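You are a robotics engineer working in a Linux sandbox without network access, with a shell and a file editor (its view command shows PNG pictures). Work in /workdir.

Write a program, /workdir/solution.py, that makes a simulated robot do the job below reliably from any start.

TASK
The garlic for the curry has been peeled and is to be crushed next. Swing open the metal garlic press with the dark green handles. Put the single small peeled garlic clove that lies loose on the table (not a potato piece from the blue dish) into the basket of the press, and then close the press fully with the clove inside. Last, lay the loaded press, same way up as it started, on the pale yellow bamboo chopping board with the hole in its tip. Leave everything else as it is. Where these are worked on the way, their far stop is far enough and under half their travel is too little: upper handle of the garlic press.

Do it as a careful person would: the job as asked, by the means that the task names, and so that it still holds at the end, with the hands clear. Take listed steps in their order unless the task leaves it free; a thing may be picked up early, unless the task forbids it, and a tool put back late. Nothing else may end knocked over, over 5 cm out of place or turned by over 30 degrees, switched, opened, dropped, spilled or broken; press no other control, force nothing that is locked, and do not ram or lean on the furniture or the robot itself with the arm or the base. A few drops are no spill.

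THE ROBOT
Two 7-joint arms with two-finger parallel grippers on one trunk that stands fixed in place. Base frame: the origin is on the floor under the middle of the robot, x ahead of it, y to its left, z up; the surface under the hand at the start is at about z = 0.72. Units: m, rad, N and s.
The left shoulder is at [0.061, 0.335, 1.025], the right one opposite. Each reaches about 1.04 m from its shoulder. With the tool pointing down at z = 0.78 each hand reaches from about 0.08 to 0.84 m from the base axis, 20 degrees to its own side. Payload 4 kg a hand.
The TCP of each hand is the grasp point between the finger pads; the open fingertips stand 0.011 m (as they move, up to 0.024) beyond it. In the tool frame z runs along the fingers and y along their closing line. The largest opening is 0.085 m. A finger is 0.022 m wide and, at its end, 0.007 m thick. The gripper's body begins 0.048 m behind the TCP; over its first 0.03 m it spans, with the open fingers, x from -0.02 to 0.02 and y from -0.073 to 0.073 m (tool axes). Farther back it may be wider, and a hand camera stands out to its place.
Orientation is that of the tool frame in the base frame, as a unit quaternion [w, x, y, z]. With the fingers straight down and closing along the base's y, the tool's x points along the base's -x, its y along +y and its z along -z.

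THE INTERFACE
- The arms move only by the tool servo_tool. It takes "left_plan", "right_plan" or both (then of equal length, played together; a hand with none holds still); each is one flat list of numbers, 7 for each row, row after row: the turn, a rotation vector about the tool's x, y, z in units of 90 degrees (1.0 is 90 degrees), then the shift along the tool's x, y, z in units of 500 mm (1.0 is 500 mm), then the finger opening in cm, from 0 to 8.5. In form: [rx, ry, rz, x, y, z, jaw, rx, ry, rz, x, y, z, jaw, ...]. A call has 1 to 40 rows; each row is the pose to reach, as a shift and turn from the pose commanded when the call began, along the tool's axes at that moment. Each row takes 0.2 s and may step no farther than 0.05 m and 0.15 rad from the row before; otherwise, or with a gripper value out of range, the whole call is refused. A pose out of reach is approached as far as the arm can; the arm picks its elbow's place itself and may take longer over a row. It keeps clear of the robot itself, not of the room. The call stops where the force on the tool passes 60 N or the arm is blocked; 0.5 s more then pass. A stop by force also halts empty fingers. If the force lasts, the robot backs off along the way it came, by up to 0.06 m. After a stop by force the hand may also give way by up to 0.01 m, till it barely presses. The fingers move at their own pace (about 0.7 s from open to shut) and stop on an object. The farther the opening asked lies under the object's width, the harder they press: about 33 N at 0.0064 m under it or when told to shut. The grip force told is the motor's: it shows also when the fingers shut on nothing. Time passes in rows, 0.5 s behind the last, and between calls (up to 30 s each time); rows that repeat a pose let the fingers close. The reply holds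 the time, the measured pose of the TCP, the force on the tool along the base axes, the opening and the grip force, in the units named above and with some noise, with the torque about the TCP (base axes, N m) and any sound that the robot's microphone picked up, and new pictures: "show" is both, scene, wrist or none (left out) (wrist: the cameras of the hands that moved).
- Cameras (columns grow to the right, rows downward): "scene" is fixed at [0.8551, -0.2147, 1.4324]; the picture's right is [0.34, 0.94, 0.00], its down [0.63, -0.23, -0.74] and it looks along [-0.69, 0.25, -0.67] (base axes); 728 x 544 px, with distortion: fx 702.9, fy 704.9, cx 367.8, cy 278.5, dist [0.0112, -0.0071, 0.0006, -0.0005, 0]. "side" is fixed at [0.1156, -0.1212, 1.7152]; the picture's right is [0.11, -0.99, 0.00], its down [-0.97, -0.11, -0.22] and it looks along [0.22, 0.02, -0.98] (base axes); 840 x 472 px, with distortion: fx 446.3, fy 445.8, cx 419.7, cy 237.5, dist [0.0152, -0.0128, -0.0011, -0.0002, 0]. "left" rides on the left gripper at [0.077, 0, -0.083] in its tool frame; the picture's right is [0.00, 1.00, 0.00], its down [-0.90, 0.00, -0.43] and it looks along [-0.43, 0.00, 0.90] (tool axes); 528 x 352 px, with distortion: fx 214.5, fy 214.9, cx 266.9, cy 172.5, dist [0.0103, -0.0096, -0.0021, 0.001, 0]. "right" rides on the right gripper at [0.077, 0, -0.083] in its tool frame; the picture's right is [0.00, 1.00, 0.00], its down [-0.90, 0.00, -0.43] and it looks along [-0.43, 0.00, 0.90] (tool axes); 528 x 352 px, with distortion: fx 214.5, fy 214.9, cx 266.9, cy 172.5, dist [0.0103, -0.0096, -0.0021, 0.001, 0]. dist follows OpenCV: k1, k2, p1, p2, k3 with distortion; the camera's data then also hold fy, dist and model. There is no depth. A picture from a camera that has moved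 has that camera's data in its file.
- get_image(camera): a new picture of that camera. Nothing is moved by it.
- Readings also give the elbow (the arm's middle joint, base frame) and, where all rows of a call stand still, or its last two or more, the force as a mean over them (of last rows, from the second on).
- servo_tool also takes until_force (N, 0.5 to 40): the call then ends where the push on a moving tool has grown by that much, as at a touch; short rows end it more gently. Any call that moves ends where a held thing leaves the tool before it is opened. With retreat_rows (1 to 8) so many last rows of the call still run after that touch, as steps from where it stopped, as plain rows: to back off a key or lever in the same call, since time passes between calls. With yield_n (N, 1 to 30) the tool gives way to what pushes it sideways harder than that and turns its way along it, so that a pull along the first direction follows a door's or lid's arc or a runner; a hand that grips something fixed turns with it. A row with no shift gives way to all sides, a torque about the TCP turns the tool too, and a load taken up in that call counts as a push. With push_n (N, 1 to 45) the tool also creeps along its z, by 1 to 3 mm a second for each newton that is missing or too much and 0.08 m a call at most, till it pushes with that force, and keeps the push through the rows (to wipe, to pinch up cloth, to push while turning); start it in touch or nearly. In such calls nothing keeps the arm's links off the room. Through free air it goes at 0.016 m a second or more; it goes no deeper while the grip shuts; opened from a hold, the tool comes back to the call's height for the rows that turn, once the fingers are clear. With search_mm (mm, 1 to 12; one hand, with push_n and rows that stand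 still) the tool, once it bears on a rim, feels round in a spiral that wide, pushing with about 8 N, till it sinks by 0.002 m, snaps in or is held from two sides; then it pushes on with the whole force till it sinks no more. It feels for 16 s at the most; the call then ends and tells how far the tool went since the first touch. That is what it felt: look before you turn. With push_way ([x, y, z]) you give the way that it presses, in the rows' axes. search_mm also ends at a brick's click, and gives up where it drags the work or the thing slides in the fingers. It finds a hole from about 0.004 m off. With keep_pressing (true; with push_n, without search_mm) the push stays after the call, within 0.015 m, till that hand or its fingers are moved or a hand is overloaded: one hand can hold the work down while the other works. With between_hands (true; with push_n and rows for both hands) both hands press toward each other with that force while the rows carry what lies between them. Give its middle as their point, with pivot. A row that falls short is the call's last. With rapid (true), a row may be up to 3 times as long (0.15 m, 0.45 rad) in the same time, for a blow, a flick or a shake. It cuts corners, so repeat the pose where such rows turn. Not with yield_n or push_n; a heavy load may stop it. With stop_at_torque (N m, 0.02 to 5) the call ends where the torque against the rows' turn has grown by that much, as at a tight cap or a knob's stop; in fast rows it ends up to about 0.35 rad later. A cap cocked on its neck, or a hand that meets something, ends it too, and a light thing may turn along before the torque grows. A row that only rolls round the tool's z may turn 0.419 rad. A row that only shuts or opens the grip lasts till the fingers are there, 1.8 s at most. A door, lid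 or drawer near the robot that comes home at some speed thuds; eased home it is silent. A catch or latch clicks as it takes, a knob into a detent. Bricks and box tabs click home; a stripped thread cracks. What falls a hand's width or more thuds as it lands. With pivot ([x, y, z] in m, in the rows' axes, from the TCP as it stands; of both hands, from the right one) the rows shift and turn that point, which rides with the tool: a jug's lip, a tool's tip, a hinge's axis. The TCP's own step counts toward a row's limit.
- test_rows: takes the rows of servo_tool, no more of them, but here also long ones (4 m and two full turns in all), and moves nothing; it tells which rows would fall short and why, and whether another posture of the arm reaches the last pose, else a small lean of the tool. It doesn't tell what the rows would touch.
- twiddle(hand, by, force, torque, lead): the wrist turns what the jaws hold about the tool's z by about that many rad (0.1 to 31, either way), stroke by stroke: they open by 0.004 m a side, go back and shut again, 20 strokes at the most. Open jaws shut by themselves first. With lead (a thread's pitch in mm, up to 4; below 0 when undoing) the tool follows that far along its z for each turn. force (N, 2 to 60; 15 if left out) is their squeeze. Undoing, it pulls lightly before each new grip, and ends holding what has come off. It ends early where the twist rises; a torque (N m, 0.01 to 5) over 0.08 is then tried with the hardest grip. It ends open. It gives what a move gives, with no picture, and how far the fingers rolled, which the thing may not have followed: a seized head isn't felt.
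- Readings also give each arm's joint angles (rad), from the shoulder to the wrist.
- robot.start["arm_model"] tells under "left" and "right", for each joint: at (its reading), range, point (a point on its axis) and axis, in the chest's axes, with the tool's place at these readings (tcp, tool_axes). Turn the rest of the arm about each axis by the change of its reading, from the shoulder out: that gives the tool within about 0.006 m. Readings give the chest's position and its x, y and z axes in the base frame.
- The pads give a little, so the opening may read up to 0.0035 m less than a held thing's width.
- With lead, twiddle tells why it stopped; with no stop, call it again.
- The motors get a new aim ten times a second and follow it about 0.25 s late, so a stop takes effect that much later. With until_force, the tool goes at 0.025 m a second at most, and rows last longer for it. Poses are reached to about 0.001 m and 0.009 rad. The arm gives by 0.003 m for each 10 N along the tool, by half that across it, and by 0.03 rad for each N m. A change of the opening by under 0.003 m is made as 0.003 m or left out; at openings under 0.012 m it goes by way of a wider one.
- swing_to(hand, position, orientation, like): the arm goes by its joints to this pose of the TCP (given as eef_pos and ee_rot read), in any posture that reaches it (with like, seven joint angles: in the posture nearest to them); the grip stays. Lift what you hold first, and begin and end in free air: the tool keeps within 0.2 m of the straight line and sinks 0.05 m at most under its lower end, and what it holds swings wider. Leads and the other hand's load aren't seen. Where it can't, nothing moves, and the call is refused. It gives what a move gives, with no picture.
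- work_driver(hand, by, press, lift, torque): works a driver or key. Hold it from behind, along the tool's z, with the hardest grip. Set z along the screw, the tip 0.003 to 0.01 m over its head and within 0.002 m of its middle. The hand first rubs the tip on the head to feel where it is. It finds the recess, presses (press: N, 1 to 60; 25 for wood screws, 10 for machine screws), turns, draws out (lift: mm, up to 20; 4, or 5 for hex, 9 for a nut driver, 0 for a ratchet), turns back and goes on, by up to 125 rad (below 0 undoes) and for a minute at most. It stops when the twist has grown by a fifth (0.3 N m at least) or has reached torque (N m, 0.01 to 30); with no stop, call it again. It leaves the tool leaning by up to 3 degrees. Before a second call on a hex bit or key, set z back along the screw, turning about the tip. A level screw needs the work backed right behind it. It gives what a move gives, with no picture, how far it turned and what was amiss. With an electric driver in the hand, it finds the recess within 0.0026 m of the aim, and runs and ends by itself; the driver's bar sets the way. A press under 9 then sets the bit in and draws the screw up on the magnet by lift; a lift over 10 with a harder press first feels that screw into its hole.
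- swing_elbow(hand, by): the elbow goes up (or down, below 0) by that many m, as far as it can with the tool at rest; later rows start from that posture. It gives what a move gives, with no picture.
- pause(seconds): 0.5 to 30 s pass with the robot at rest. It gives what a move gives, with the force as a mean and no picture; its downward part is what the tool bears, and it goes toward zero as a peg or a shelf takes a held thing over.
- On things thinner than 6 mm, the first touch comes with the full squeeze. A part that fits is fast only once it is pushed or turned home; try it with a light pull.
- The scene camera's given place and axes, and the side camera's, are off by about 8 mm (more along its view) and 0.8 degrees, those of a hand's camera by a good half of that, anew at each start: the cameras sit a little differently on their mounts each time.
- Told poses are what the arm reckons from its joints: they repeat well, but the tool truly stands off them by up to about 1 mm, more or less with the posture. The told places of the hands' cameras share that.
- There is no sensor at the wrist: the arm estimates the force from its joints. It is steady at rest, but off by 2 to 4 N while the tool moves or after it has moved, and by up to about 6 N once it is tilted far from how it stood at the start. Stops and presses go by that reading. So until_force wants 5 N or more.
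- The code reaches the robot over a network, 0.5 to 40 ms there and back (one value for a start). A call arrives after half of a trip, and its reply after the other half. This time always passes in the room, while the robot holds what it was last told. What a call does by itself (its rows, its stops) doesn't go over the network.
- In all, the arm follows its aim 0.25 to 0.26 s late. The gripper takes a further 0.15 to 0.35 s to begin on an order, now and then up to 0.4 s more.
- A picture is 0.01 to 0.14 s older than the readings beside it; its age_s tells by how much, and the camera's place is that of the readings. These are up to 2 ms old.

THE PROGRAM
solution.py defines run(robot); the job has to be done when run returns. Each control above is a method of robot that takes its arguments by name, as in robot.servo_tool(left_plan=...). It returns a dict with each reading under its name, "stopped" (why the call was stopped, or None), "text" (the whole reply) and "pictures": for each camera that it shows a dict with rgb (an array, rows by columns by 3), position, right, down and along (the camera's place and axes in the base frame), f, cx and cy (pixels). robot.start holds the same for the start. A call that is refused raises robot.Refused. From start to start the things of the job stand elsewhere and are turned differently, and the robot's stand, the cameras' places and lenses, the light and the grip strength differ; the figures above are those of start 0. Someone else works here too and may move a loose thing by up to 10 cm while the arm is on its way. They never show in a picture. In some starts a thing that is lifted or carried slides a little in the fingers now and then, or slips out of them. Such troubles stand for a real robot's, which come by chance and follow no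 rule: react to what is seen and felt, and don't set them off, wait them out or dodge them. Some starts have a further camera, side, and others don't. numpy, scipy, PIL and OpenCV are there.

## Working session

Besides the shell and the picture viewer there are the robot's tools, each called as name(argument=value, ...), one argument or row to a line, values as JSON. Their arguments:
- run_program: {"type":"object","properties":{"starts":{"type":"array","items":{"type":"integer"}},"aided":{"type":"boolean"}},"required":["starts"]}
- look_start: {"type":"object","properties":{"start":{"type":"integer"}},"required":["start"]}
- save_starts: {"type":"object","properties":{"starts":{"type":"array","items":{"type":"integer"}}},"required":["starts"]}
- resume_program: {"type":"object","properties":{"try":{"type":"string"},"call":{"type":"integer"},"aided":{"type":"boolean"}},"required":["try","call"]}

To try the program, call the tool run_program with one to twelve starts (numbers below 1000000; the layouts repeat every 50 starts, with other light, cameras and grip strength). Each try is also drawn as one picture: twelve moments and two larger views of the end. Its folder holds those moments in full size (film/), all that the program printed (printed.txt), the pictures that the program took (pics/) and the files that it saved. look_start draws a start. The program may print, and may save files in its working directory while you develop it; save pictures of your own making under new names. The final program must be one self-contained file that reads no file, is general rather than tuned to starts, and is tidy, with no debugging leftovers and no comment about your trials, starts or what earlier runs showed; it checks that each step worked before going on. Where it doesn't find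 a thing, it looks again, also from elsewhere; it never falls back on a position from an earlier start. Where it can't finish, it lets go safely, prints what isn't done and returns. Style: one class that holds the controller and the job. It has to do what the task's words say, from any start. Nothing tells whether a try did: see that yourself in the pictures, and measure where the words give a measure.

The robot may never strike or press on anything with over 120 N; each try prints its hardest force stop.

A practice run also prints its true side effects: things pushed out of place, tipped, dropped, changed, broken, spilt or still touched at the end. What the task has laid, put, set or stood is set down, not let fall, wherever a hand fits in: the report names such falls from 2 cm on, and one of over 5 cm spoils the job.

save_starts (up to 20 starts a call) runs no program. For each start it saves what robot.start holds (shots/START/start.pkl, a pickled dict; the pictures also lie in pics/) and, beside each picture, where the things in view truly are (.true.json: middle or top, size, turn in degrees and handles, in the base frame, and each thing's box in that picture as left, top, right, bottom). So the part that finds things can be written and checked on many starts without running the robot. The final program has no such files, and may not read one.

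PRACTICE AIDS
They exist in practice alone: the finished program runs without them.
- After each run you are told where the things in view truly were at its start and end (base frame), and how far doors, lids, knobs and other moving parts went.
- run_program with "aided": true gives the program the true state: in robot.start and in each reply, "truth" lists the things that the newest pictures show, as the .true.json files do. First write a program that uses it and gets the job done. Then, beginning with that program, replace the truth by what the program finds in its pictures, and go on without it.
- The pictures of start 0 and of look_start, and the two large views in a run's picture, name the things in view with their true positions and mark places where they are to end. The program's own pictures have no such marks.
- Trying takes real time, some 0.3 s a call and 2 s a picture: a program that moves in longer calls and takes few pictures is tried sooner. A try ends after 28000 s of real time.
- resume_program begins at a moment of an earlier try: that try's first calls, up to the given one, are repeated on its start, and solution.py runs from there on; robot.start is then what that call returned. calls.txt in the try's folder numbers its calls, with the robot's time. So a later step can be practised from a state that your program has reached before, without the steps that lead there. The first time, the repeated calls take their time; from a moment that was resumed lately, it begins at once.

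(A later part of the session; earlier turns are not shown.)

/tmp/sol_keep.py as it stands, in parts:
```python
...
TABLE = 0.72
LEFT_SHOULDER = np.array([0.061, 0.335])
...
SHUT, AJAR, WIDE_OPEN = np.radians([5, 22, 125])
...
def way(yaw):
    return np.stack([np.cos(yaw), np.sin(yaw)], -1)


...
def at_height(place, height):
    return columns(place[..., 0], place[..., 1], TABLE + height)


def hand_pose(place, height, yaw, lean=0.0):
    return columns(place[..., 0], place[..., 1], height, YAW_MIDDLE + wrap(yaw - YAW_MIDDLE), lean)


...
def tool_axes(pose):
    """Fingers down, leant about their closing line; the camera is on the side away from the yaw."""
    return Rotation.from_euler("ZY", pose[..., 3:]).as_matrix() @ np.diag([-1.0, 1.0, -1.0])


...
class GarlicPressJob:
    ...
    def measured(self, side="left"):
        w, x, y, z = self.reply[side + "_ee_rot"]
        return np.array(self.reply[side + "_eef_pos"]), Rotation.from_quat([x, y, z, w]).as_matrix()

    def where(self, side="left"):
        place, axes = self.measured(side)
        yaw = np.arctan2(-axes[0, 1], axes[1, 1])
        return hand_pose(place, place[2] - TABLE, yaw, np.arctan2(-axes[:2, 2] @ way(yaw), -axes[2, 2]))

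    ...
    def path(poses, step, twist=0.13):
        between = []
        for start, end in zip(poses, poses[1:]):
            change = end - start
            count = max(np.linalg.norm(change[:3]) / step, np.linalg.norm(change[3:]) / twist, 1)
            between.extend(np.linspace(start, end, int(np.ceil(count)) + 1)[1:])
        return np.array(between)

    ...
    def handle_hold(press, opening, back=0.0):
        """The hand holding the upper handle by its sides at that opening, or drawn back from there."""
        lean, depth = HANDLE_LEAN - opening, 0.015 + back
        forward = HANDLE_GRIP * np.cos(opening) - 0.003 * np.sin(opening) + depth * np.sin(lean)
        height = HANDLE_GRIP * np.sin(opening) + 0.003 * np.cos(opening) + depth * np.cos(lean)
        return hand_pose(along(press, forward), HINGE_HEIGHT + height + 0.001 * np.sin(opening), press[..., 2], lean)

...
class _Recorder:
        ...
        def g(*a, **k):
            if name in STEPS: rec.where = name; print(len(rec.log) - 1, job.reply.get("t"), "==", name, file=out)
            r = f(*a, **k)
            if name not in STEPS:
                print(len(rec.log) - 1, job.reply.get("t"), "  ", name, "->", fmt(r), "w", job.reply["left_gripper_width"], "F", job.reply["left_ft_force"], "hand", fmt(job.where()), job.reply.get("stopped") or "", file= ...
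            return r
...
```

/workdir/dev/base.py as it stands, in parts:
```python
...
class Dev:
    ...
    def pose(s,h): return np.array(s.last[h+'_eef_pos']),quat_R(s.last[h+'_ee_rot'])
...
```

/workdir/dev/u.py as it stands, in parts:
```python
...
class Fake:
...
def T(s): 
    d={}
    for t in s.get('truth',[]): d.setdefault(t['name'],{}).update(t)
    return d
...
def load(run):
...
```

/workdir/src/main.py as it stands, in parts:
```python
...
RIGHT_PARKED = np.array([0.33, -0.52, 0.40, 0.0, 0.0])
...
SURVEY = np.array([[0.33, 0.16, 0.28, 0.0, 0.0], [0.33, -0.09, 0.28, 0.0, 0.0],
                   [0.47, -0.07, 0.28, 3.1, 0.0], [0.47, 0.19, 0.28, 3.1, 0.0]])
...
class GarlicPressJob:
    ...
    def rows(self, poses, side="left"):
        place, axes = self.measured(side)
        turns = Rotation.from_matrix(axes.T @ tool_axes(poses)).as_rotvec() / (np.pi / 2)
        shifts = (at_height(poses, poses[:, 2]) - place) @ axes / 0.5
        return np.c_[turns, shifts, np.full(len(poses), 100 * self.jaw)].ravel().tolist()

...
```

View /tmp/t.png

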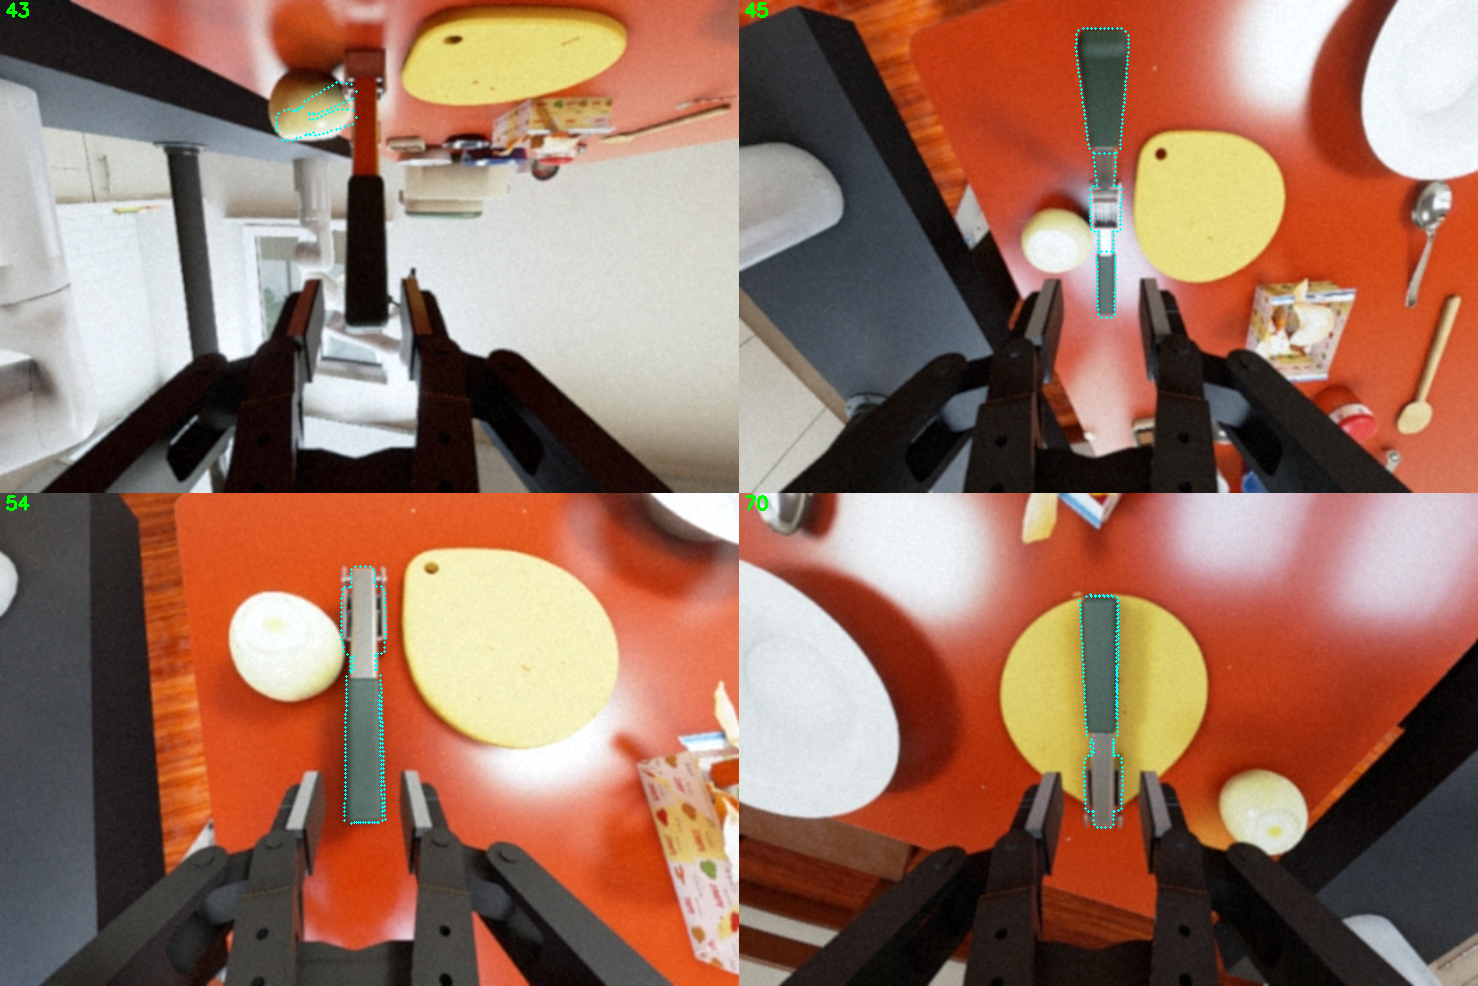

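```bash
cd /workdir; cat > dev/ik.py <<'EOF'
exec(open('dev/u.py').read())
S=pickle.load(open('shots/0/start.pkl','rb')); M=S['arm_model']['left']; CH=np.array(S['chest position'])
AT=np.array(M['at']); PT=np.array(M['point'])+CH; AX=np.array(M['axis']); AX/=np.linalg.norm(AX,axis=1)[:,None]; RG=np.array(M['range'])
def fk(q):
    R=np.eye(3); t=np.zeros(3); P=[];A=[]
    for i in range(7):
        p=R@PT[i]+t; a=R@AX[i]; P.append(p);A.append(a)
        Ri=Rotation.from_rotvec(a*(q[i]-AT[i])).as_matrix(); R=Ri@R; t=Ri@(t-p)+p
    tcp=R@(np.array(M['tcp'])+CH)+t; P=np.array(P);A=np.array(A)
    return tcp,R@np.array(M['tool_axes']).T,np.vstack([np.cross(A,tcp-P).T,A.T]),P
def ik(q,pose,n=6,elbow=None):
    p,Rt=at_height(pose,pose[2]),tool_axes(pose)
    for _ in range(n):
        t,R,J,P=fk(q); e=np.r_[p-t,Rotation.from_matrix(Rt@R.T).as_rotvec()]
        q=q+J.T@np.linalg.solve(J@J.T+1e-5*np.eye(6),e*min(1,0.3/np.linalg.norm(e)))
    return q
def swivel(q):
    _,_,_,P=fk(q); s,e,w=P[1],P[3],P[5]; n=(w-s)/np.linalg.norm(w-s); up=np.array([0,0,1.])-n*n[2]; up/=np.linalg.norm(up)
    return np.degrees(np.arctan2((e-s)@np.cross(up,n),(e-s)@up))
np.set_printoptions(precision=2)
EOF
cat > /tmp/a.py <<'EOF'
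exec(open('dev/ik.py').read())
for run in ('runs/024_start0','runs/023_start0'):
  L=pickle.load(open(run+'/log.pkl','rb'))['log']; j=GarlicPressJob(Fake(L[0])); q=np.array(L[0]['left_joint angles'])
  for n,s in enumerate(L[:56]):
    kw=s.get('kw',{})
    if 'left_plan' in kw and s['call']=='servo_tool' and len(kw['left_plan'])>50:
        j.reply=L[n-1]; p0,R0=j.measured(); q=np.array(L[n-1]['left_joint angles'])
        for r in np.array(kw['left_plan']).reshape(-1,7):
            R=R0@Rotation.from_rotvec(r[:3]*np.pi/2).as_matrix(); p=p0+R0@r[3:6]*.5
            yaw=np.arctan2(-R[0,1],R[1,1]); q=ik(q,hand_pose(p,p[2]-TABLE,yaw,np.arctan2(-R[:2,2]@way(yaw),-R[2,2])))
        j.reply=s; print(n,(j.where()*[1e3,1e3,1e3,57.3,57.3]).round(),np.array(s['left_joint angles']),round(swivel(np.array(s['left_joint angles']))),'sim',round(swivel(q)),q)
EOF
python3 /tmp/a.py
```

```text
2 [330. 160. 280.   0.   0.] [ 0.13  0.11 -0.47  1.92  0.05  1.13  2.52] 4 sim 4 [ 0.13  0.11 -0.47  1.92  0.05  1.13  2.52]
4 [329. -90. 280.   0.  -0.] [ 0.68  0.55 -0.54  1.35  0.28  1.32  1.91] 18 sim 18 [ 0.68  0.55 -0.53  1.35  0.28  1.32  1.92]
6 [471. -71. 280. 177.  -0.] [ 0.86  0.67  0.2   1.04 -0.13  1.43 -0.64] -7 sim -7 [ 0.87  0.67  0.21  1.05 -0.13  1.43 -0.65]
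8 [468. 190. 281. 178.   0.] [ 0.53  0.34  0.28  1.61 -0.09  1.21 -0.2 ] -6 sim -6 [ 0.52  0.34  0.26  1.61 -0.09  1.21 -0.19]
12 [345. -55. 160. 164.   0.] [ 1.    0.57  0.11  1.65 -0.07  0.92 -0.58] -3 sim -2 [ 1.    0.57  0.1   1.65 -0.07  0.93 -0.58]
28 [374.  -5. 160. 158.   0.] [ 0.88  0.53  0.1   1.72 -0.06  0.89 -0.37] -2 sim -3 [ 0.89  0.53  0.11  1.72 -0.07  0.89 -0.36]
35 [356.  -6.  48. 250.  -0.] [ 1.18  0.76  0.51  1.86 -0.58  0.67 -1.55] -19 sim -18 [ 1.18  0.76  0.49  1.86 -0.56  0.66 -1.56]
45 [330. -79.  68. 251.  50.] [ 1.53  1.32  0.74  0.93 -0.1   1.67 -2.27] -40 sim -40 [ 1.53  1.32  0.74  0.92 -0.1   1.68 -2.27]
50 [422. 182. 150. 250. -73.] [-0.13  1.02  0.23  1.74 -0.99  1.66 -0.22] -10 sim -10 [-0.13  1.01  0.23  1.74 -0.99  1.66 -0.23]
53 [377.  56. 160.  70.  -0.] [ 0.65  0.46 -0.08  1.85  0.05  0.83  1.15] 3 sim 3 [ 0.64  0.47 -0.09  1.85  0.05  0.83  1.15]
2 [330. 161. 280.   0.   0.] [ 0.12  0.11 -0.47  1.92  0.05  1.13  2.52] 4 sim 4 [ 0.13  0.11 -0.47  1.92  0.05  1.13  2.52]
4 [330. -90. 279.   0.  -0.] [ 0.68  0.55 -0.54  1.35  0.28  1.32  1.92] 18 sim 18 [ 0.68  0.55 -0.53  1.35  0.28  1.32  1.92]
6 [470. -71. 280. 177.  -0.] [ 0.87  0.67  0.2   1.05 -0.13  1.43 -0.64] -7 sim -7 [ 0.87  0.67  0.21  1.05 -0.13  1.43 -0.65]
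8 [470. 190. 280. 177.  -0.] [ 0.53  0.34  0.28  1.61 -0.09  1.21 -0.19] -6 sim -6 [ 0.52  0.34  0.27  1.61 -0.09  1.21 -0.19]
12 [346. -55. 160. 164.   0.] [ 1.    0.57  0.11  1.65 -0.07  0.93 -0.58] -3 sim -3 [ 1.    0.57  0.1   1.65 -0.07  0.93 -0.58]
19 [343. 151.  49. 255.   0.] [ 0.84  0.6   0.38  2.24 -0.58  0.4  -1.29] -12 sim -12 [ 0.84  0.61  0.39  2.24 -0.59  0.4  -1.27]
26 [323.  76.  68. 256.  50.] [ 1.54  1.1   0.66  1.57  0.02  1.25 -2.34] -32 sim -32 [ 1.54  1.09  0.65  1.58  0.02  1.25 -2.34]
31 [392. 343. 151. 256. -73.] [-0.46  1.04  0.29  1.65 -0.77  1.78 -0.13] -13 sim -14 [-0.45  1.05  0.3   1.64 -0.77  1.79 -0.13]
34 [352. 185. 131.  76.  -0.] [ 0.39  0.36 -0.08  2.18  0.05  0.61  1.31] 2 sim 2 [ 0.41  0.36 -0.06  2.18  0.04  0.6   1.33]
41 [403. 390. 166. 256. -68.] [-0.53  0.99  0.27  1.55 -0.7   1.81 -0.21] -12 sim -12 [-0.53  1.    0.28  1.55 -0.71  1.81 -0.2 ]
44 [368. 258. 240. 256.  -0.] [ 0.52  0.13  0.33  2.03 -0.05  0.99 -1.49] -3 sim -3 [ 0.55  0.13  0.37  2.03 -0.05  0.99 -1.48]
46 [403. 387. 158. 256. -75.] [-0.58  1.09  0.2   1.49 -0.7   1.87 -0.22] -9 sim -11 [-0.56  1.09  0.24  1.5  -0.72  1.88 -0.2 ]
49 [343. 150. 136. 256.  10.] [ 1.02  0.42  0.41  2.09  0.    0.73 -1.96] -9 sim -9 [ 1.02  0.41  0.41  2.1   0.    0.73 -1.96]
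50 [332. 112.  64. 255.  42.] [ 1.41  0.93  0.51  1.78  0.14  1.01 -2.4 ] -22 sim -22 [ 1.41  0.94  0.51  1.78  0.14  1.02 -2.41]
55 [472. 187. 239.  76.   0.] [ 0.29  0.39 -0.06  1.67  0.02  1.09  1.46] 2 sim 2 [ 0.3   0.38 -0.04  1.67  0.02  1.09  1.47]
```

```bash
cd /workdir; cat > /tmp/a.py <<'EOF'
exec(open('dev/ik.py').read())
from multiprocessing import Pool
G=GarlicPressJob
def ready(pose,sw):
    q=ik(np.array([0.9,.4,.3,1.8,-.1,1.1,-1.6]),pose,30)
    for _ in range(200):
        J=fk(q)[2]; n=np.linalg.svd(J)[2][-1]; d=swivel(q+.01*n)-swivel(q); e=sw-swivel(q)
        if abs(e)<.3: break
        q=ik(q+n*np.clip(.01*e/d,-.1,.1),pose,3)
    return q
R0=np.array([.38,.10,.26,np.radians(250),0])
def margin(a):
    press,q0,rev=a
    arc=[G.handle_hold(press,o) for o in np.linspace(0,WIDE_OPEN,8)]; seq=[G.handle_hold(press,0,.04),*arc,G.handle_hold(press,WIDE_OPEN,.04)]
    if rev: seq=seq[::-1]
    top=np.r_[seq[0][:2],.24,seq[0][3],0]; q=q0; m=9; w=9
    for p in G.path([R0,top,*seq],.06,.25):
        q=ik(q,p,2); m=min(m,(q-RG[:,0]).min(),(RG[:,1]-q).min(),q[3]-.3); w=min(w,abs(q[5]))
    return m,w
if __name__=='__main__':
  xs=np.arange(.26,.63,.06); ys=np.arange(-.04,.33,.06)
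  with Pool() as P:
    for sw in (-10,10,30):
        q0=ready(R0,sw); print('swivel',sw,q0)
        for h in (220,235,250,265):
            r=np.array(P.map(margin,[(np.array([x,y,np.radians(h),0]),q0,rev) for rev in (0,1) for y in ys for x in xs])).reshape(2,len(ys),len(xs),2)
            print(' heading',h,' (open | close | least |q6|)')
            for i,y in enumerate(ys): print('  y%4.0f'%(y*1e3),' '.join('%3.0f'%(100*max(v,-.9)) for v in r[0,i,:,0]),'|',' '.join('%3.0f'%(100*max(v,-.9)) for v in r[1,i,:,0]),'|',' '.join('%3.0f'%(100*v) for v in r[:,i,:,1].min(0)))
EOF
nproc; time python3 /tmp/a.py
```

```text
2
swivel -10 [ 1.04  0.29  0.54  1.78 -0.16  1.12 -1.66]
 heading 220  (open | close | least |q6|)
  y -40  43  31  15  -7 -40 -90 -90 |  31  21   8 -10 -90 -90 -90 |  82  89  95 100 105  10  26
  y  20  37  25  10 -11 -90 -90 -90 |  24  14   2 -15 -39 -90 -90 |  77  81  85  89  92  32  58
  y  80  29  18   3 -18 -90 -90 -90 |  17   7  -5 -22 -90 -90 -90 |  70  73  76  76  78  80  82
  y 140  21  10  -4 -27 -90 -45 -90 |  10   0 -13 -31 -90 -90 -90 |  64  65  64  63  66  65  65
  y 200  11   3 -12 -40 -47 -67 -90 |   4  -7 -21 -43 -90 -90 -90 |  58  56  51  49  51  48  49
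  y 260 -10  -6 -22 -75 -60 -90 -90 |  -3 -15 -31 -90 -90 -90 -90 |  53  45  36  43  34  30   6
  y 320 -42 -36 -36 -54 -90 -90 -90 | -36 -24 -43 -57 -90 -90 -90 |  49  36  16  25  10   8   9
 heading 235  (open | close | least |q6|)
  y -40   8  13  15   2 -90 -38 -90 |   7  13  15   1 -64 -90 -90 |  76  85  94 104 115 116 117
  y  20  35  41  34  23   8 -15 -90 |  36  31  24  15   4 -90 -90 |  73  80  89  97 106 115  18
  y  80  32  34  25  14  -1 -56 -90 |  27  22  15   6  -6 -46 -90 |  69  76  83  89  96 104  91
  y 140  24  25  16   5 -12 -55 -90 |  19  13   6  -3 -16 -23 -90 |  66  71  75  81  86  92  99
  y 200  15  15   6  -6 -27 -13 -90 |  11   5  -3 -14 -30 -90 -90 |  62  64  68  71  75  79   1
  y 260   6   5  -4 -18 -90 -37 -90 |   3  -4 -13 -25 -29 -90 -90 |  57  57  57  58  63  66  70
  y 320  -6  -5 -16 -35 -50 -90 -90 |  -7 -14 -25 -41 -62 -90 -90 |  52  45  43  43  48  50  54
 heading 250  (open | close | least |q6|)
  y -40 -90 -39 -52 -90 -90 -90 -90 | -29 -90  -3 -60 -90 -90 -90 |  73  76  84  25 102 117  89
  y  20   7   7   1 -90 -90 -90 -90 |   6   6   1 -74 -55 -90 -70 |  64  74  84  98 108 116  81
  y  80  18  35  34  31  24 -17 -35 |  16  32  30  26  21 -23 -90 |  65  73  81  91 101 113 115
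  y 140  15  32  32  26  18   8 -90 |  13  23  21  17  11   3   0 |  64  71  79  87  96 107 114
  y 200  12  26  22  16   7  -5 -37 |  11  15  11   6   0  -9 -90 |  63  68  75  81  89  99 110
  y 260   7  15  11   4  -6 -24 -50 |   6   5   1  -5 -12 -26 -90 |  61  64  68  75  82  90 100
  y 320   2   4  -0  -9 -22 -68 -90 |   0  -4 -10 -17 -26 -90 -90 |  56  58  62  66  72  79  17
 heading 265  (open | close | least |q6|)
  y -40 -90 -90 -90 -90 -90 -90 -90 | -90 -90 -77 -90 -90 -90 -90 |  62   4  73  84  94  36  86
  y  20 -90  -6 -90 -90 -90 -90 -90 | -90 -52 -21 -90 -90 -90 -90 |  71  64  79  88  38  13  58
  y  80  -3   7  -4 -90 -39 -90 -90 |  -4   6  -5   2   7 -80 -90 |  55  65  74  89  96 109 115
  y 140  -0  18  28  20  -2 -90 -90 | -43  17  27  19  -3 -56  -7 |  59  67  75  84  95 110 114
  y 200   3  20  34  32  29  16 -90 | -90  18  22  22  20  15 -32 |  57  67  75  84  94 105 113
  y 260   5  21  24  21  17  12   5 | -18  13  13  12  10   7   2 |  58  67  74  82  92 103 112
  y 320   4  13  13  10   5  -1 -18 |   2   4   3   1  -2  -6 -20 |  60  64  70  78  87  98 110
swivel 10 [ 0.26  0.31 -0.47  1.75  0.16  1.12 -2.  ]
 heading 220  (open | close | least |q6|)
  y -40  28  35  33   1 -38 -90 -90 |  36  42  30   0 -90 -90 -90 |  78  86  95 103 105 115  27
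  y  20  16  23  26  -3 -90 -58 -90 |  31  36  24  -4 -41 -90 -90 |  73  81  88  94 101 111  54
  y  80   2  10  18 -10 -90 -90 -90 |  18  24  16 -11 -82 -68 -90 |  70  75  80  85   5  95   5
  y 140 -13  -5   4 -21 -90 -46 -90 |   2  10   6 -22 -90 -90 -90 |  65  69  72  76  86  69   5
  y 200 -33 -23 -13 -37 -66 -90 -90 | -19  -8  -5 -38 -90 -90 -90 |  62  62  65  66  71  79  81
  y 260 -54 -46 -34 -77 -66 -90 -90 | -44 -30 -18 -90 -90 -90 -90 |  56  56  57  66  67  67  69
  y 320 -15 -36 -60 -56 -90 -90 -90 | -76 -59 -45 -53 -90 -90 -90 |  34  23  48   9  55  54  48
 heading 235  (open | close | least |q6|)
  y -40   1   6   8   0 -90 -41 -90 |   5  10  11  -1 -67 -90 -90 |  58  72  85  97 110 116  34
  y  20  18  27  30  32  24 -16 -90 |  31  35  37  38  22 -90 -90 |  60  72  84  93 104 115 115
  y  80   8  17  27  36  13 -56 -90 |  24  32  40  32  11 -48 -90 |  63  72  80  89  98 106   1
  y 140  -4   6  16  23  -1 -56 -90 |  11  22  31  20  -3 -16 -90 |  63  70  76  83  90  98 111
  y 200 -19  -7   5   9 -21  -7 -90 |  -5   9  21   6 -23 -90 -90 |  62  67  71  76  83  24   6
  y 260 -37 -23  -9  -8 -90 -38 -90 | -24  -7   7 -10 -19 -90 -90 |  60  62  65  70  74  86  87
  y 320 -63 -43 -26 -30 -51 -45 -90 | -47 -26  -9 -32 -55 -90 -90 |  55  56  59  61  60  62  82
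 heading 250  (open | close | least |q6|)
  y -40 -90 -42 -54 -90 -65 -90 -90 | -30 -90  -6 -62 -90 -90 -90 |  46  43  59  78  91 106  17
  y  20   2   1  -2 -90 -90 -90 -90 |   6   5  -1 -77 -57 -90 -90 |  36  51  65  81  92 106 109
  y  80   8  19  24  22  17 -19 -37 |  19  31  30  27  20 -25 -90 |  46  58  69  81  93 106 114
  y 140   0  12  23  35  38  27 -90 |  16  28  38  47  40  24  -2 |  55  63  72  82  91 103 113
  y 200 -10   3  15  28  29   8 -38 |   5  19  31  36  25   6 -90 |  59  65  73  80  89  99 113
  y 260 -22  -8   7  21  11 -20 -50 |  -9   9  24  20   8 -22 -90 |  61  65  70  76  84  93  75
  y 320 -38 -20  -3   8 -11 -67 -90 | -25  -2  12   3 -14 -90 -90 |  59  61  65  71  79  92  93
 heading 265  (open | close | least |q6|)
  y -40 -90 -90 -90 -90 -90 -90 -90 | -90 -90 -79 -90 -90 -90 -90 |  16  16  33  46  59   5   3
  y  20 -90  -9 -90 -90 -90 -90 -90 | -90 -55 -27 -90 -90 -90 -90 |  41  18  36  59   1  10  47
  y  80   1   3  -6 -90 -90 -90 -90 |  -2   7  -5   1   5 -90 -90 |  19  33  46  68  77  83 100
  y 140  -0  12  20  13  -4 -90 -90 |   1  19  26  18  -5 -58 -32 |  42  48  57  67  78  92 105
  y 200  -5   8  20  33  26  14 -90 |   4  21  37  40  31  14 -34 |  54  59  65  73  83  95 108
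  y 260 -13   2  16  29  43  36  16 |   3  19  33  45  41  34  16 |  60  62  69  77  86  96 109
  y 320 -22  -5  11  26  31  18 -20 |  -7  14  30  29  24  15 -21 |  60  64  70  77  86  96 108
swivel 30 [-0.13  0.49 -1.1   1.74  0.46  1.2  -2.31]
 heading 220  (open | close | least |q6|)
  y -40  17  23  27   1 -35 -66 -90 |  24  29  32   1 -90 -90 -90 |  83  94 105 116  20 125  35
  y  20   4  11  18  -3 -90 -90 -90 |  12  17  23  -3 -40 -90 -90 |  79  89  99 109 120 125   4
  y  80  -9  -3   5 -10 -90 -90 -90 |  -1   4  10 -10 -90 -90 -90 |  75  85  93 101  43 119 105
  y 140 -21 -15  -8 -21 -90 -46 -90 | -15 -10  -3 -21 -90 -90 -90 |  71  79  86  94 104  85 106
  y 200 -26 -28 -21 -36 -90 -67 -90 | -30 -25 -18 -37 -90 -90 -90 |  64  72  79  88  40 101  97
  y 260 -17 -25 -38 -77 -64 -90 -90 | -49 -43 -36 -90 -90 -90 -90 |  48  41  72  78  33  91  13
  y 320 -26 -40 -45 -55 -90 -90 -90 | -15 -67 -59 -53 -90 -90 -90 |  34  24  15  65  73   2   9
 heading 235  (open | close | least |q6|)
  y -40  -4   0   3  -1 -90 -42 -90 |   0   4   5  -2 -68 -90 -90 |  60  75  88 102 117 126  79
  y  20   4  14  19  20  21 -15 -90 |  16  23  25  25  24 -90 -90 |  61  75  88 101 113 125 126
  y  80  -6   4  13  24  13 -56 -84 |   5  12  20  29  13 -48 -90 |  64  75  86  97 109 123 125
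  y 140 -16  -8   2  13  -1 -55 -90 |  -7   0   9  18  -1  -6 -90 |  65  74  84  94 105 118 125
  y 200 -27 -18  -9   2 -21  -7 -90 | -20 -12  -3   7 -21 -90 -90 |  65  73  81  90 100  36  11
  y 260 -32 -28 -20  -8 -90 -67 -90 | -34 -25 -15  -8 -19 -90 -90 |  61  70  77  85  97 106 113
  y 320 -43 -48 -33 -30 -74 -90 -90 | -57 -41 -30 -30 -90 -90 -90 |  47  44  72  81  90  50  54
 heading 250  (open | close | least |q6|)
  y -40 -90 -43 -54 -90 -54 -90 -90 | -31 -90  -8 -63 -90 -90 -90 |  26  44  60  76  91 108 127
  y  20  -4  -4  -6 -90 -90 -90 -90 |   2   0  -4 -78 -58 -90 -90 |  36  51  66  80  94  17 126
  y  80  -8   3  14  12   9 -20 -38 |   8  16  20  17  12 -26 -90 |  46  58  70  83  96 111 124
  y 140 -15  -4   8  20  24  22 -90 |  -2   7  17  27  30  26  -2 |  54  64  74  86  98 111 123
  y 200 -23 -12  -1  12  25   9 -38 | -12  -3   7  18  30   9 -40 |  59  67  76  86  98 110 114
  y 260 -32 -21  -9   4  12 -20 -50 | -25 -13  -2  10  13 -21 -52 |  62  69  77  86  97 108 122
  y 320 -46 -29 -17  -3 -11 -67 -90 | -37 -24 -11   2 -11 -90 -90 |  62  68  76  85  94 108 118
 heading 265  (open | close | least |q6|)
  y -40 -90 -90 -90 -90 -90 -90 -90 | -90 -90 -82 -90 -90 -90 -90 |   1   3  15  38  54  37  86
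  y  20 -90 -30 -90 -90 -90 -90 -90 | -90 -56 -31 -90 -90 -90 -90 |   0  18  33  48  25  10  54
  y  80 -15  -3 -10 -90 -90 -90 -90 |  -1   3  -8  -2 -10 -90 -90 |  22  32  45  58  71  85   6
  y 140 -18  -6   7   6  -5 -90 -90 | -44  11  18  11  -6 -59 -35 |  40  47  56  67  79  92 106
  y 200 -23 -10   3  16  16   7 -90 | -32   3  14  25  21  10 -35 |  52  56  65  74  85  97 111
  y 260 -28 -15  -2  12  27  23  15 | -20  -5   7  20  33  28  15 |  57  62  70  80  90 102 115
  y 320 -37 -21  -7   7  21  21 -20 | -28 -13   1  14  27  21 -22 |  60  67  74  83  93 104 117
real	0m6.875s
user	0m12.741s
sys	0m0.082s
```

```bash
cd /workdir; cat > /tmp/a.py <<'EOF'
exec(open('dev/ik.py').read())
from multiprocessing import Pool
G=GarlicPressJob
def up(pose):
    az=np.arctan2(pose[1]-.335,pose[0]-.061)
    return ik(np.array([-az,.4,0,1.6,0,1.1,np.pi-pose[3]+az]),pose,20)
def margin(a):
    press,rev=a
    arc=[G.handle_hold(press,o) for o in np.linspace(0,WIDE_OPEN,8)]; seq=[G.handle_hold(press,0,.04),*arc,G.handle_hold(press,WIDE_OPEN,.04)]
    if rev: seq=seq[::-1]
    top=np.r_[seq[0][:2],.24,seq[0][3],0]; q=up(top); m=(9,0)
    for p in G.path([top,*seq,np.r_[seq[-1][:2],.24,seq[0][3],0]],.06,.25):
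        q=ik(q,p,2); g=np.minimum(q-RG[:,0],RG[:,1]-q); g[3]=min(g[3],q[3]-.3); m=min(m,(g.min(),g.argmin()+1))
    return m
if __name__=='__main__':
  ss=np.arange(-.04,.25,.02); ps=np.arange(.2,.56,.03); h=np.radians(250)
  with Pool() as P:
    r=np.array(P.map(margin,[(np.r_[LEFT_SHOULDER+s*way(h)+p*way(h+np.pi/2),h,0],rev) for rev in (0,1) for p in ps for s in ss])).reshape(2,len(ps),len(ss),2)
    for rev in (0,1):
        print('s     ',' '.join('%5.0f'%(1e3*s) for s in ss))
        for i,p in enumerate(ps): print('p %4.0f'%(p*1e3),' '.join('%3.0f/%d'%(100*max(v,-.9),k) for v,k in r[rev,i]))
  # sinking in joint space moves
  rng=np.random.default_rng(0); w=0
  for _ in range(300):
    a,b=[up(hand_pose(rng.uniform([.22,-.22],[.6,.36]),.24,rng.uniform(0,4.7))) for _ in range(2)]
    w=max(w,max(.96-fk(a+(b-a)*t)[0][2] for t in np.linspace(0,1,7)))
  print('sink',w)
EOF
time python3 /tmp/a.py
```

```text
s        -40   -20     0    20    40    60    80   100   120   140   160   180   200   220   240
p  200  -3/7   1/7   4/7   5/4   5/4   5/4   3/4   2/4   1/4  -1/4  -2/4  -4/4  -6/4  -7/4  -8/4
p  230   5/7   8/7  11/7  13/7  13/4  12/4  11/4  10/4   9/4   8/4   7/4   5/4   4/4   2/4   2/4
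p  260  12/7  15/7  17/7  19/7  21/7  21/4  20/4  19/4  18/4  17/4  15/4  14/4  13/4  12/4   6/6
p  290  20/7  22/7  24/7  25/7  27/7  28/7  28/4  27/4  27/4  25/4  24/4  23/4  19/6  11/6   0/6
p  320  26/6  29/7  31/7  32/7  33/7  34/7  35/7  36/7  35/4  34/4  30/6  23/6  15/6   5/6  -8/6
p  350  25/6  30/6  35/6  38/7  39/7  40/7  41/7  42/7  40/6  33/6  26/6  19/6  10/6  -2/6 -90/4
p  380  24/6  29/6  34/6  39/6  45/6  46/7  47/7  42/6  36/6  29/6  22/6  13/6   2/6 -24/4  -7/4
p  410  21/6  27/6  33/6  38/6  43/6  48/6  44/6  38/6  31/6  24/6  15/6   4/6 -22/4 -90/4 -42/4
p  440  18/6  24/6  30/6  36/6  41/6  45/6  39/6  33/6  25/6  17/6   6/6 -25/4   1/4 -90/4 -90/4
p  470  14/6  21/6  27/6  33/6  38/6  40/6  34/6  26/6  18/6   3/4 -90/4   0/4 -90/4 -90/4 -40/4
p  500   9/6  16/6  22/6  29/6  34/6  34/6  26/6  16/4  -6/4 -90/4 -90/4 -86/7 -90/4 -90/4 -90/4
p  530   1/6   9/6  17/6  23/6  30/6  22/4   6/4 -23/4 -90/4 -90/4 -90/4 -90/4 -90/4 -90/4 -90/4
p  560 -90/4  -2/6   8/6  16/6  11/4 -11/4 -90/4 -90/4 -90/4 -90/6 -53/4  -1/4 -90/4 -90/4 -90/4
s        -40   -20     0    20    40    60    80   100   120   140   160   180   200   220   240
p  200 -16/7 -13/7  -9/7  -5/7  -1/7   4/7   3/4   1/4   0/4  -2/4  -3/4  -5/4  -7/4  -9/4 -10/4
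p  230  -0/7   2/7   5/7   8/7  12/7  12/4  11/4   9/4   8/4   7/4   5/4   4/4   2/4   0/4  -1/4
p  260  13/7  15/7  18/7  20/7  21/4  20/4  19/4  18/4  17/4  16/4  14/4  13/4  11/4  10/4   6/6
p  290  22/6  26/6  28/7  29/4  29/4  28/4  28/4  26/4  26/4  24/4  23/4  22/4  20/4  12/6   1/6
p  320  21/6  25/6  30/6  34/6  38/4  37/4  36/4  35/4  35/4  33/4  32/6  25/6  16/6   6/6  -8/6
p  350  20/6  24/6  29/6  33/6  37/6  41/6  45/4  44/4  41/6  35/6  28/6  20/6  10/6  -2/6 -90/4
p  380  18/6  23/6  28/6  33/6  37/6  41/6  45/6  44/6  38/6  31/6  23/6  14/6   2/6 -90/4 -23/4
p  410  16/6  22/6  27/6  31/6  36/6  40/6  45/6  40/6  33/6  25/6  16/6   5/6 -90/4 -17/4 -90/7
p  440  14/6  19/6  25/6  30/6  35/6  39/6  41/6  34/6  27/6  18/6   6/6 -90/4 -26/4 -90/4 -90/4
p  470  11/6  17/6  22/6  27/6  33/6  37/6  35/6  27/6  18/6   1/4 -90/4 -90/4 -90/4 -50/4 -90/4
p  500   6/6  13/6  19/6  24/6  30/6  35/6  27/6  15/4  -9/4   4/4 -32/4 -90/4 -90/4 -58/4 -90/4
p  530  -1/6   7/6  14/6  20/6  26/6  22/4   5/4 -90/4 -23/4 -90/4 -90/4 -90/4 -90/4 -44/4 -90/4
p  560 -90/4  -3/6   7/6  14/6  10/4 -14/4  -1/4 -41/4  -3/4 -90/7 -90/4 -90/7 -44/4 -90/7 -90/4
sink 0.9091055305119917
real	0m6.233s
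user	0m8.959s
sys	0m0.115s
```

```bash
cd /workdir; cat > /tmp/b.py <<'EOF'

def run(robot):
    j=GarlicPressJob(robot)
    def swing(pose,side="left"):
        sh=LEFT_SHOULDER*[1,1 if side=="left" else -1]
        az=np.arctan2(pose[1]-sh[1],pose[0]-sh[0]); x,y,z,w=Rotation.from_matrix(tool_axes(pose)).as_quat()
        j.reply=robot.swing_to(hand=side,position=at_height(pose,pose[2]).tolist(),orientation=[w,x,y,z],like=[-az,.4,0,1.6,0,1.1,np.pi-pose[3]+az])
        return j.reply
    r=swing(RIGHT_PARKED+[0,0,0,1,0],"right"); print(r['t'],r['right_joint angles'],r['right_eef_pos'],r['stopped'])
    r=swing(SURVEY[0]); print(r['text'])
    if robot.start['left_joint angles'][0]<2: return
    rng=np.random.default_rng(1); out=[]
    while len(out)<70:
        h=np.radians(rng.uniform(205,285)); a=rng.uniform(0,7); rr=rng.uniform(.3,1)**.5
        s,p=.07+.105*rr*np.cos(a),.38+.125*rr*np.sin(a)
        press=np.r_[LEFT_SHOULDER+s*way(h)+p*way(h+np.pi/2),h,0]
        if not (.26<press[0]<.6 and -.1<press[1]<.36): continue
        seq=[j.handle_hold(press,0,.04),*[j.handle_hold(press,o) for o in np.linspace(0,WIDE_OPEN,8)],j.handle_hold(press,WIDE_OPEN,.04)]
        for q in seq: q[3]=h
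        res=[]
        for sq in (seq,seq[::-1]):
            top=np.r_[sq[0][:2],.26,h,0]; t0=j.reply['t']
            try: r=swing(top)
            except robot.Refused as e: res.append('REF '+str(e)[:80]); continue
            res.append(robot.test_rows(left_plan=j.rows(j.path([top,*sq],.1,.4)))['text'][:170])
        out.append((press,s,p,res,r['left_joint angles'],r['t']-t0))
    import pickle; pickle.dump(out,open('sweep.pkl','wb'))
EOF
cat src/main.py /tmp/b.py > solution.py
```

```text
(no output)
```

run_program(
  starts=[8,17,10],
)

```text
start 8: the program ran to its end; ended at 501 s after 282 calls; force stops 0; side effects: none; picture: runs/027_start8/film.png
truly, at the start (base frame, m): upper handle of the garlic press middle [0.302, -0.025, 0.752], turned to -0.0 degrees (shut 0.0, open 125.0); peeled garlic clove middle [0.249, 0.055, 0.725], turned -78.0 degrees; basket of the garlic press top [0.367, -0.047, 0.726], turned 162.0 degrees; garlic press middle [0.312, -0.029, 0.738], turned 162.0 degrees; bamboo chopping board top [0.479, 0.239, 0.73], turned 90.0 degrees; rice cooker COOK key middle [0.584, -0.439, 0.86], slid to -0.0 (shut 0.0, open 0.002); piece of potato middle [0.533, -0.245, 0.735], turned -87.0 degrees; dial middle [0.64, -0.135, 0.768], turned to 0.0 degrees (shut 0.0, open 355.0); blue dish middle [0.545, -0.275, 0.743], turned 90.0 degrees; bamboo chopping board middle [0.469, 0.249, 0.725], turned 116.0 degrees; piece of potato middle [0.516, -0.288, 0.734], turned -41.0 degrees; piece of potato middle [0.575, -0.261, 0.737], turned 41.0 degrees; rice cooker OFF key middle [0.584, -0.464, 0.86], slid to -0.0 (shut 0.0, open 0.002); small black dish middle [0.47, -0.135, 0.73], turned 90.0 degrees; piece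 of carrot middle [0.399, -0.254, 0.737], turned -25.0 degrees; piece of potato middle [0.558, -0.307, 0.736], turned -125.0 degrees
truly, at the end (base frame, m): upper handle of the garlic press middle [0.302, -0.025, 0.752], turned to -0.0 degrees (shut 0.0, open 125.0); peeled garlic clove middle [0.249, 0.055, 0.725], turned -78.0 degrees; basket of the garlic press top [0.367, -0.047, 0.726], turned 162.0 degrees; garlic press middle [0.312, -0.029, 0.738], turned 162.0 degrees; bamboo chopping board top [0.479, 0.239, 0.73], turned 90.0 degrees; rice cooker lid middle [0.425, -0.51, 0.901], turned to -0.0 degrees (shut 0.0, open 92.0); bamboo chopping board middle [0.469, 0.249, 0.725], turned 116.0 degrees; peeled onion middle [0.31, 0.256, 0.749], turned 130.0 degrees; carrot peeling middle [0.547, 0.111, 0.743], turned 91.0 degrees; carrot peeling middle [0.54, 0.102, 0.746], turned 94.0 degrees; onion skin middle [0.53, 0.062, 0.751], turned 86.0 degrees; onion skin middle [0.546, 0.082, 0.744], turned 90.0 degrees; outer onion layer middle [0.577, 0.093, 0.751], turned 90.0 degrees; onion skin middle [0.595, 0.096, 0.737], turned 90.0 degrees; folded paper box middle [0.564, 0.05, 0.74], turned 79.0 degrees; onion end middle [0.529, 0.01, 0.726], turned 110.0 degrees
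truly, parts that move: upper handle of the garlic press turns from 0 (shut) to 125 (open) degrees: -0 at the start, -0 to -0 on the way, -0 at the end; rice cooker COOK key slides from 0 (shut) to 2 (open) mm: -0 at the start, -0 to -0 on the way, -0 at the end; dial turns from 0 (shut) to 355 (open) degrees: 0 at the start, 0 to 0 on the way, 0 at the end; rice cooker OFF key slides from 0 (shut) to 2 (open) mm: -0 at the start, -0 to -0 on the way, -0 at the end; rice cooker lid turns from 0 (shut) to 92 (open) degrees: -0 at the start, -0 to -0 on the way, -0 at the end; rice cooker WARM key slides from 0 (shut) to 2 (open) mm: -0 at the start, -0 to -0 on the way, -0 at the end; rice cooker MENU key slides from 0 (shut) to 2 (open) mm: -0 at the start, -0 to -0 on the way, -0 at the end; rice cooker OPEN button slides from 0 (shut) to 4 (open) mm: -0 at the start, -0 to -0 on the way, -0 at the end
12.1 [0.449, 0.033, 1.119, 1.606, -0.024, 1.524, -1.471] [0.3301, -0.5202, 1.1199] None
t: 18.2
left_eef_pos: [0.3298, 0.1606, 0.9999]
left_ee_rot: [0.002, 0.0, 1.0, 0.001]
left_ft_force: [-0.9, 0.3, 0.2]
left_wrist_torque: [-0.01, -0.04, -0.04]
left_gripper_width: 0.0853
left_gripper_force: 0.0
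left_joint angles: [0.368, 0.089, -0.206, 1.927, 0.023, 1.126, 2.559]
left_elbow: [0.095, 0.3218, 1.444]
right_eef_pos: [0.3302, -0.5201, 1.1199]
right_ee_rot: [-0.002, -0.479, 0.878, 0.001]
right_ft_force: [1.0, 2.1, 1.3]
right_wrist_torque: [-0.43, 0.13, 0.08]
right_gripper_width: 0.0853
right_gripper_force: 0.0
right_joint angles: [0.449, 0.033, 1.117, 1.606, -0.024, 1.524, -1.471]
right_elbow: [0.081, -0.3301, 1.445]
chest position: [-0.0, -0.0, 1.0248]
chest axes: [[1.0, 0.0, 0.0], [0.0, 1.0, 0.0], [0.0, 0.0, 1.0]]

start 17: the program ran to its end; ended at 28 s after 2 calls; force stops 0; side effects: none; picture: runs/027_start17/film.png
truly, at the start (base frame, m): upper handle of the garlic press middle [0.371, 0.016, 0.752], turned to -0.0 degrees (shut 0.0, open 125.0); peeled garlic clove middle [0.496, 0.081, 0.725], turned -14.0 degrees; basket of the garlic press top [0.438, 0.03, 0.726], turned -168.0 degrees; garlic press middle [0.381, 0.018, 0.738], turned -168.0 degrees; bamboo chopping board top [0.529, 0.239, 0.73], turned 90.0 degrees; small black dish middle [0.52, -0.135, 0.73], turned 90.0 degrees; piece of potato middle [0.583, -0.245, 0.735], turned -87.0 degrees; piece of carrot middle [0.449, -0.254, 0.737], turned -25.0 degrees; block of curry roux middle [0.411, -0.159, 0.733], turned 90.0 degrees; dial middle [0.69, -0.135, 0.768], turned to 0.0 degrees (shut 0.0, open 355.0); piece of carrot middle [0.413, -0.246, 0.738], turned 109.0 degrees; block of curry roux middle [0.411, -0.121, 0.733], turned 90.0 degrees; blue dish middle [0.595, -0.275, 0.743], turned 90.0 degrees; piece of carrot middle [0.452, -0.292, 0.738], turned 112.0 degrees; piece of potato middle [0.566, -0.288, 0.734], turned -41.0 degrees; white dish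 middle [0.425, -0.275, 0.74], turned 90.0 degrees
truly, at the end (base frame, m): upper handle of the garlic press middle [0.371, 0.016, 0.752], turned to -0.0 degrees (shut 0.0, open 125.0); peeled garlic clove middle [0.496, 0.081, 0.725], turned -14.0 degrees; basket of the garlic press top [0.438, 0.03, 0.726], turned -168.0 degrees; garlic press middle [0.381, 0.018, 0.738], turned -168.0 degrees; bamboo chopping board top [0.529, 0.239, 0.73], turned 90.0 degrees; rice cooker lid middle [0.475, -0.51, 0.901], turned to -0.0 degrees (shut 0.0, open 92.0); peeled onion middle [0.36, 0.256, 0.749], turned 130.0 degrees; bamboo chopping board middle [0.519, 0.249, 0.725], turned 116.0 degrees; onion skin middle [0.58, 0.062, 0.751], turned 86.0 degrees; carrot peeling middle [0.59, 0.102, 0.746], turned 94.0 degrees; carrot peeling middle [0.597, 0.111, 0.743], turned 91.0 degrees; onion skin middle [0.596, 0.082, 0.744], turned 90.0 degrees; rice cooker middle [0.5, -0.51, 0.796], turned 90.0 degrees; block of curry roux middle [0.378, -0.121, 0.733], turned 90.0 degrees; block of curry roux middle [0.411, -0.121, 0.733], turned 90.0 degrees; outer onion layer middle [0.627, 0.093, 0.751], turned 90.0 degrees
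truly, parts that move: upper handle of the garlic press turns from 0 (shut) to 125 (open) degrees: -0 at the start, -0 to -0 on the way, -0 at the end; dial turns from 0 (shut) to 355 (open) degrees: 0 at the start, 0 to 0 on the way, 0 at the end; rice cooker lid turns from 0 (shut) to 92 (open) degrees: -0 at the start, -0 to -0 on the way, -0 at the end; rice cooker WARM key slides from 0 (shut) to 2 (open) mm: -0 at the start, -0 to -0 on the way, -0 at the end; rice cooker OFF key slides from 0 (shut) to 2 (open) mm: -0 at the start, -0 to -0 on the way, -0 at the end; rice cooker MENU key slides from 0 (shut) to 2 (open) mm: -0 at the start, -0 to -0 on the way, -0 at the end; rice cooker COOK key slides from 0 (shut) to 2 (open) mm: -0 at the start, -0 to -0 on the way, -0 at the end
12.1 [0.435, 0.035, 1.108, 1.604, -0.03, 1.525, -1.466] [0.3304, -0.5202, 1.1202] None
t: 27.8
left_eef_pos: [0.3301, 0.1596, 1.0002]
left_ee_rot: [0.0, 0.001, 1.0, 0.0]
left_ft_force: [-0.9, 1.3, 1.1]
left_wrist_torque: [-0.05, -0.06, 0.13]
left_gripper_width: 0.0852
left_gripper_force: 0.1
left_joint angles: [0.417, 0.089, -0.155, 1.923, 0.016, 1.129, 2.564]
left_elbow: [0.0961, 0.3201, 1.4439]
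right_eef_pos: [0.3304, -0.52, 1.1201]
right_ee_rot: [-0.001, -0.48, 0.877, 0.002]
right_ft_force: [-0.7, -0.6, 1.5]
right_wrist_torque: [0.41, -0.03, -0.01]
right_gripper_width: 0.0852
right_gripper_force: 0.0
right_joint angles: [0.435, 0.035, 1.108, 1.604, -0.03, 1.525, -1.466]
right_elbow: [0.0821, -0.33, 1.4451]
chest position: [-0.0, 0.0001, 1.0249]
chest axes: [[1.0, 0.0, 0.0], [0.0, 1.0, 0.0], [0.0, 0.0, 1.0]]

start 10: the program ran to its end; ended at 15 s after 2 calls; force stops 0; side effects: none; picture: runs/027_start10/film.png
truly, at the start (base frame, m): upper handle of the garlic press middle [0.394, -0.134, 0.752], turned to -0.0 degrees (shut 0.0, open 125.0); peeled garlic clove middle [0.303, 0.019, 0.725], turned -130.0 degrees; basket of the garlic press top [0.326, -0.126, 0.726], turned -7.0 degrees; garlic press middle [0.384, -0.133, 0.738], turned -7.0 degrees; bamboo chopping board top [0.478, 0.139, 0.73], turned 90.0 degrees; rice cooker lid middle [0.425, -0.61, 0.901], turned to -0.0 degrees (shut 0.0, open 92.0); onion skin middle [0.53, -0.037, 0.751], turned 86.0 degrees; carrot peeling middle [0.54, 0.002, 0.746], turned 94.0 degrees; carrot peeling middle [0.547, 0.011, 0.743], turned 91.0 degrees; outer onion layer middle [0.577, -0.007, 0.751], turned 90.0 degrees; bamboo chopping board middle [0.469, 0.149, 0.725], turned 116.0 degrees; rice cooker COOK key middle [0.584, -0.539, 0.86], slid to -0.0 (shut 0.0, open 0.002); onion skin middle [0.546, -0.018, 0.744], turned 90.0 degrees; peeled onion middle [0.31, 0.156, 0.749], turned 130.0 degrees; rice cooker OFF key middle [0.584, -0.564, 0.86], slid to -0.0 (shut 0.0, open 0.002); onion skin middle [0.595, -0.004, 0.737], turned 90.0 degrees
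truly, at the end (base frame, m): upper handle of the garlic press middle [0.394, -0.134, 0.752], turned to -0.0 degrees (shut 0.0, open 125.0); peeled garlic clove middle [0.303, 0.019, 0.725], turned -130.0 degrees; basket of the garlic press top [0.326, -0.126, 0.726], turned -7.0 degrees; garlic press middle [0.384, -0.133, 0.738], turned -7.0 degrees; bamboo chopping board top [0.478, 0.139, 0.73], turned 90.0 degrees; peeled onion middle [0.31, 0.156, 0.749], turned 130.0 degrees; rice cooker lid middle [0.425, -0.61, 0.901], turned to -0.0 degrees (shut 0.0, open 92.0); bamboo chopping board middle [0.469, 0.149, 0.725], turned 116.0 degrees; carrot peeling middle [0.54, 0.002, 0.746], turned 94.0 degrees; carrot peeling middle [0.547, 0.011, 0.743], turned 91.0 degrees; onion skin middle [0.53, -0.037, 0.751], turned 86.0 degrees; rice cooker middle [0.451, -0.61, 0.796], turned 90.0 degrees; onion skin middle [0.546, -0.018, 0.744], turned 90.0 degrees; outer onion layer middle [0.577, -0.007, 0.751], turned 90.0 degrees; piece of carrot middle [0.368, -0.406, 0.737], turned 53.0 degrees; onion skin middle [0.595, -0.004, 0.737], turned 90.0 degrees
truly, parts that move: upper handle of the garlic press turns from 0 (shut) to 125 (open) degrees: -0 at the start, -0 to -0 on the way, -0 at the end; rice cooker lid turns from 0 (shut) to 92 (open) degrees: -0 at the start, -0 to -0 on the way, -0 at the end; rice cooker COOK key slides from 0 (shut) to 2 (open) mm: -0 at the start, -0 to -0 on the way, -0 at the end; rice cooker OFF key slides from 0 (shut) to 2 (open) mm: -0 at the start, -0 to -0 on the way, -0 at the end; rice cooker WARM key slides from 0 (shut) to 2 (open) mm: -0 at the start, -0 to -0 on the way, -0 at the end
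12.3 [0.606, 0.024, 1.279, 1.613, -0.026, 1.52, -1.464] [0.3297, -0.5199, 1.1202] None
t: 14.6
left_eef_pos: [0.3298, 0.1602, 1.0001]
left_ee_rot: [0.002, -0.001, 1.0, 0.0]
left_ft_force: [0.9, -1.5, -0.3]
left_wrist_torque: [0.38, 0.14, 0.09]
left_gripper_width: 0.0853
left_gripper_force: 0.0
left_joint angles: [0.274, 0.093, -0.311, 1.925, 0.033, 1.126, 2.545]
left_elbow: [0.097, 0.3251, 1.4439]
right_eef_pos: [0.3297, -0.5199, 1.1203]
right_ee_rot: [0.001, -0.479, 0.878, -0.001]
right_ft_force: [-1.4, 0.4, -0.3]
right_wrist_torque: [0.14, -0.02, -0.09]
right_gripper_width: 0.0853
right_gripper_force: 0.2
right_joint angles: [0.606, 0.024, 1.279, 1.613, -0.026, 1.52, -1.464]
right_elbow: [0.0791, -0.3291, 1.4449]
chest position: [-0.0002, 0.0, 1.0248]
chest axes: [[1.0, 0.0, 0.0], [0.0, 1.0, 0.0], [0.0, 0.0, 1.0]]
```

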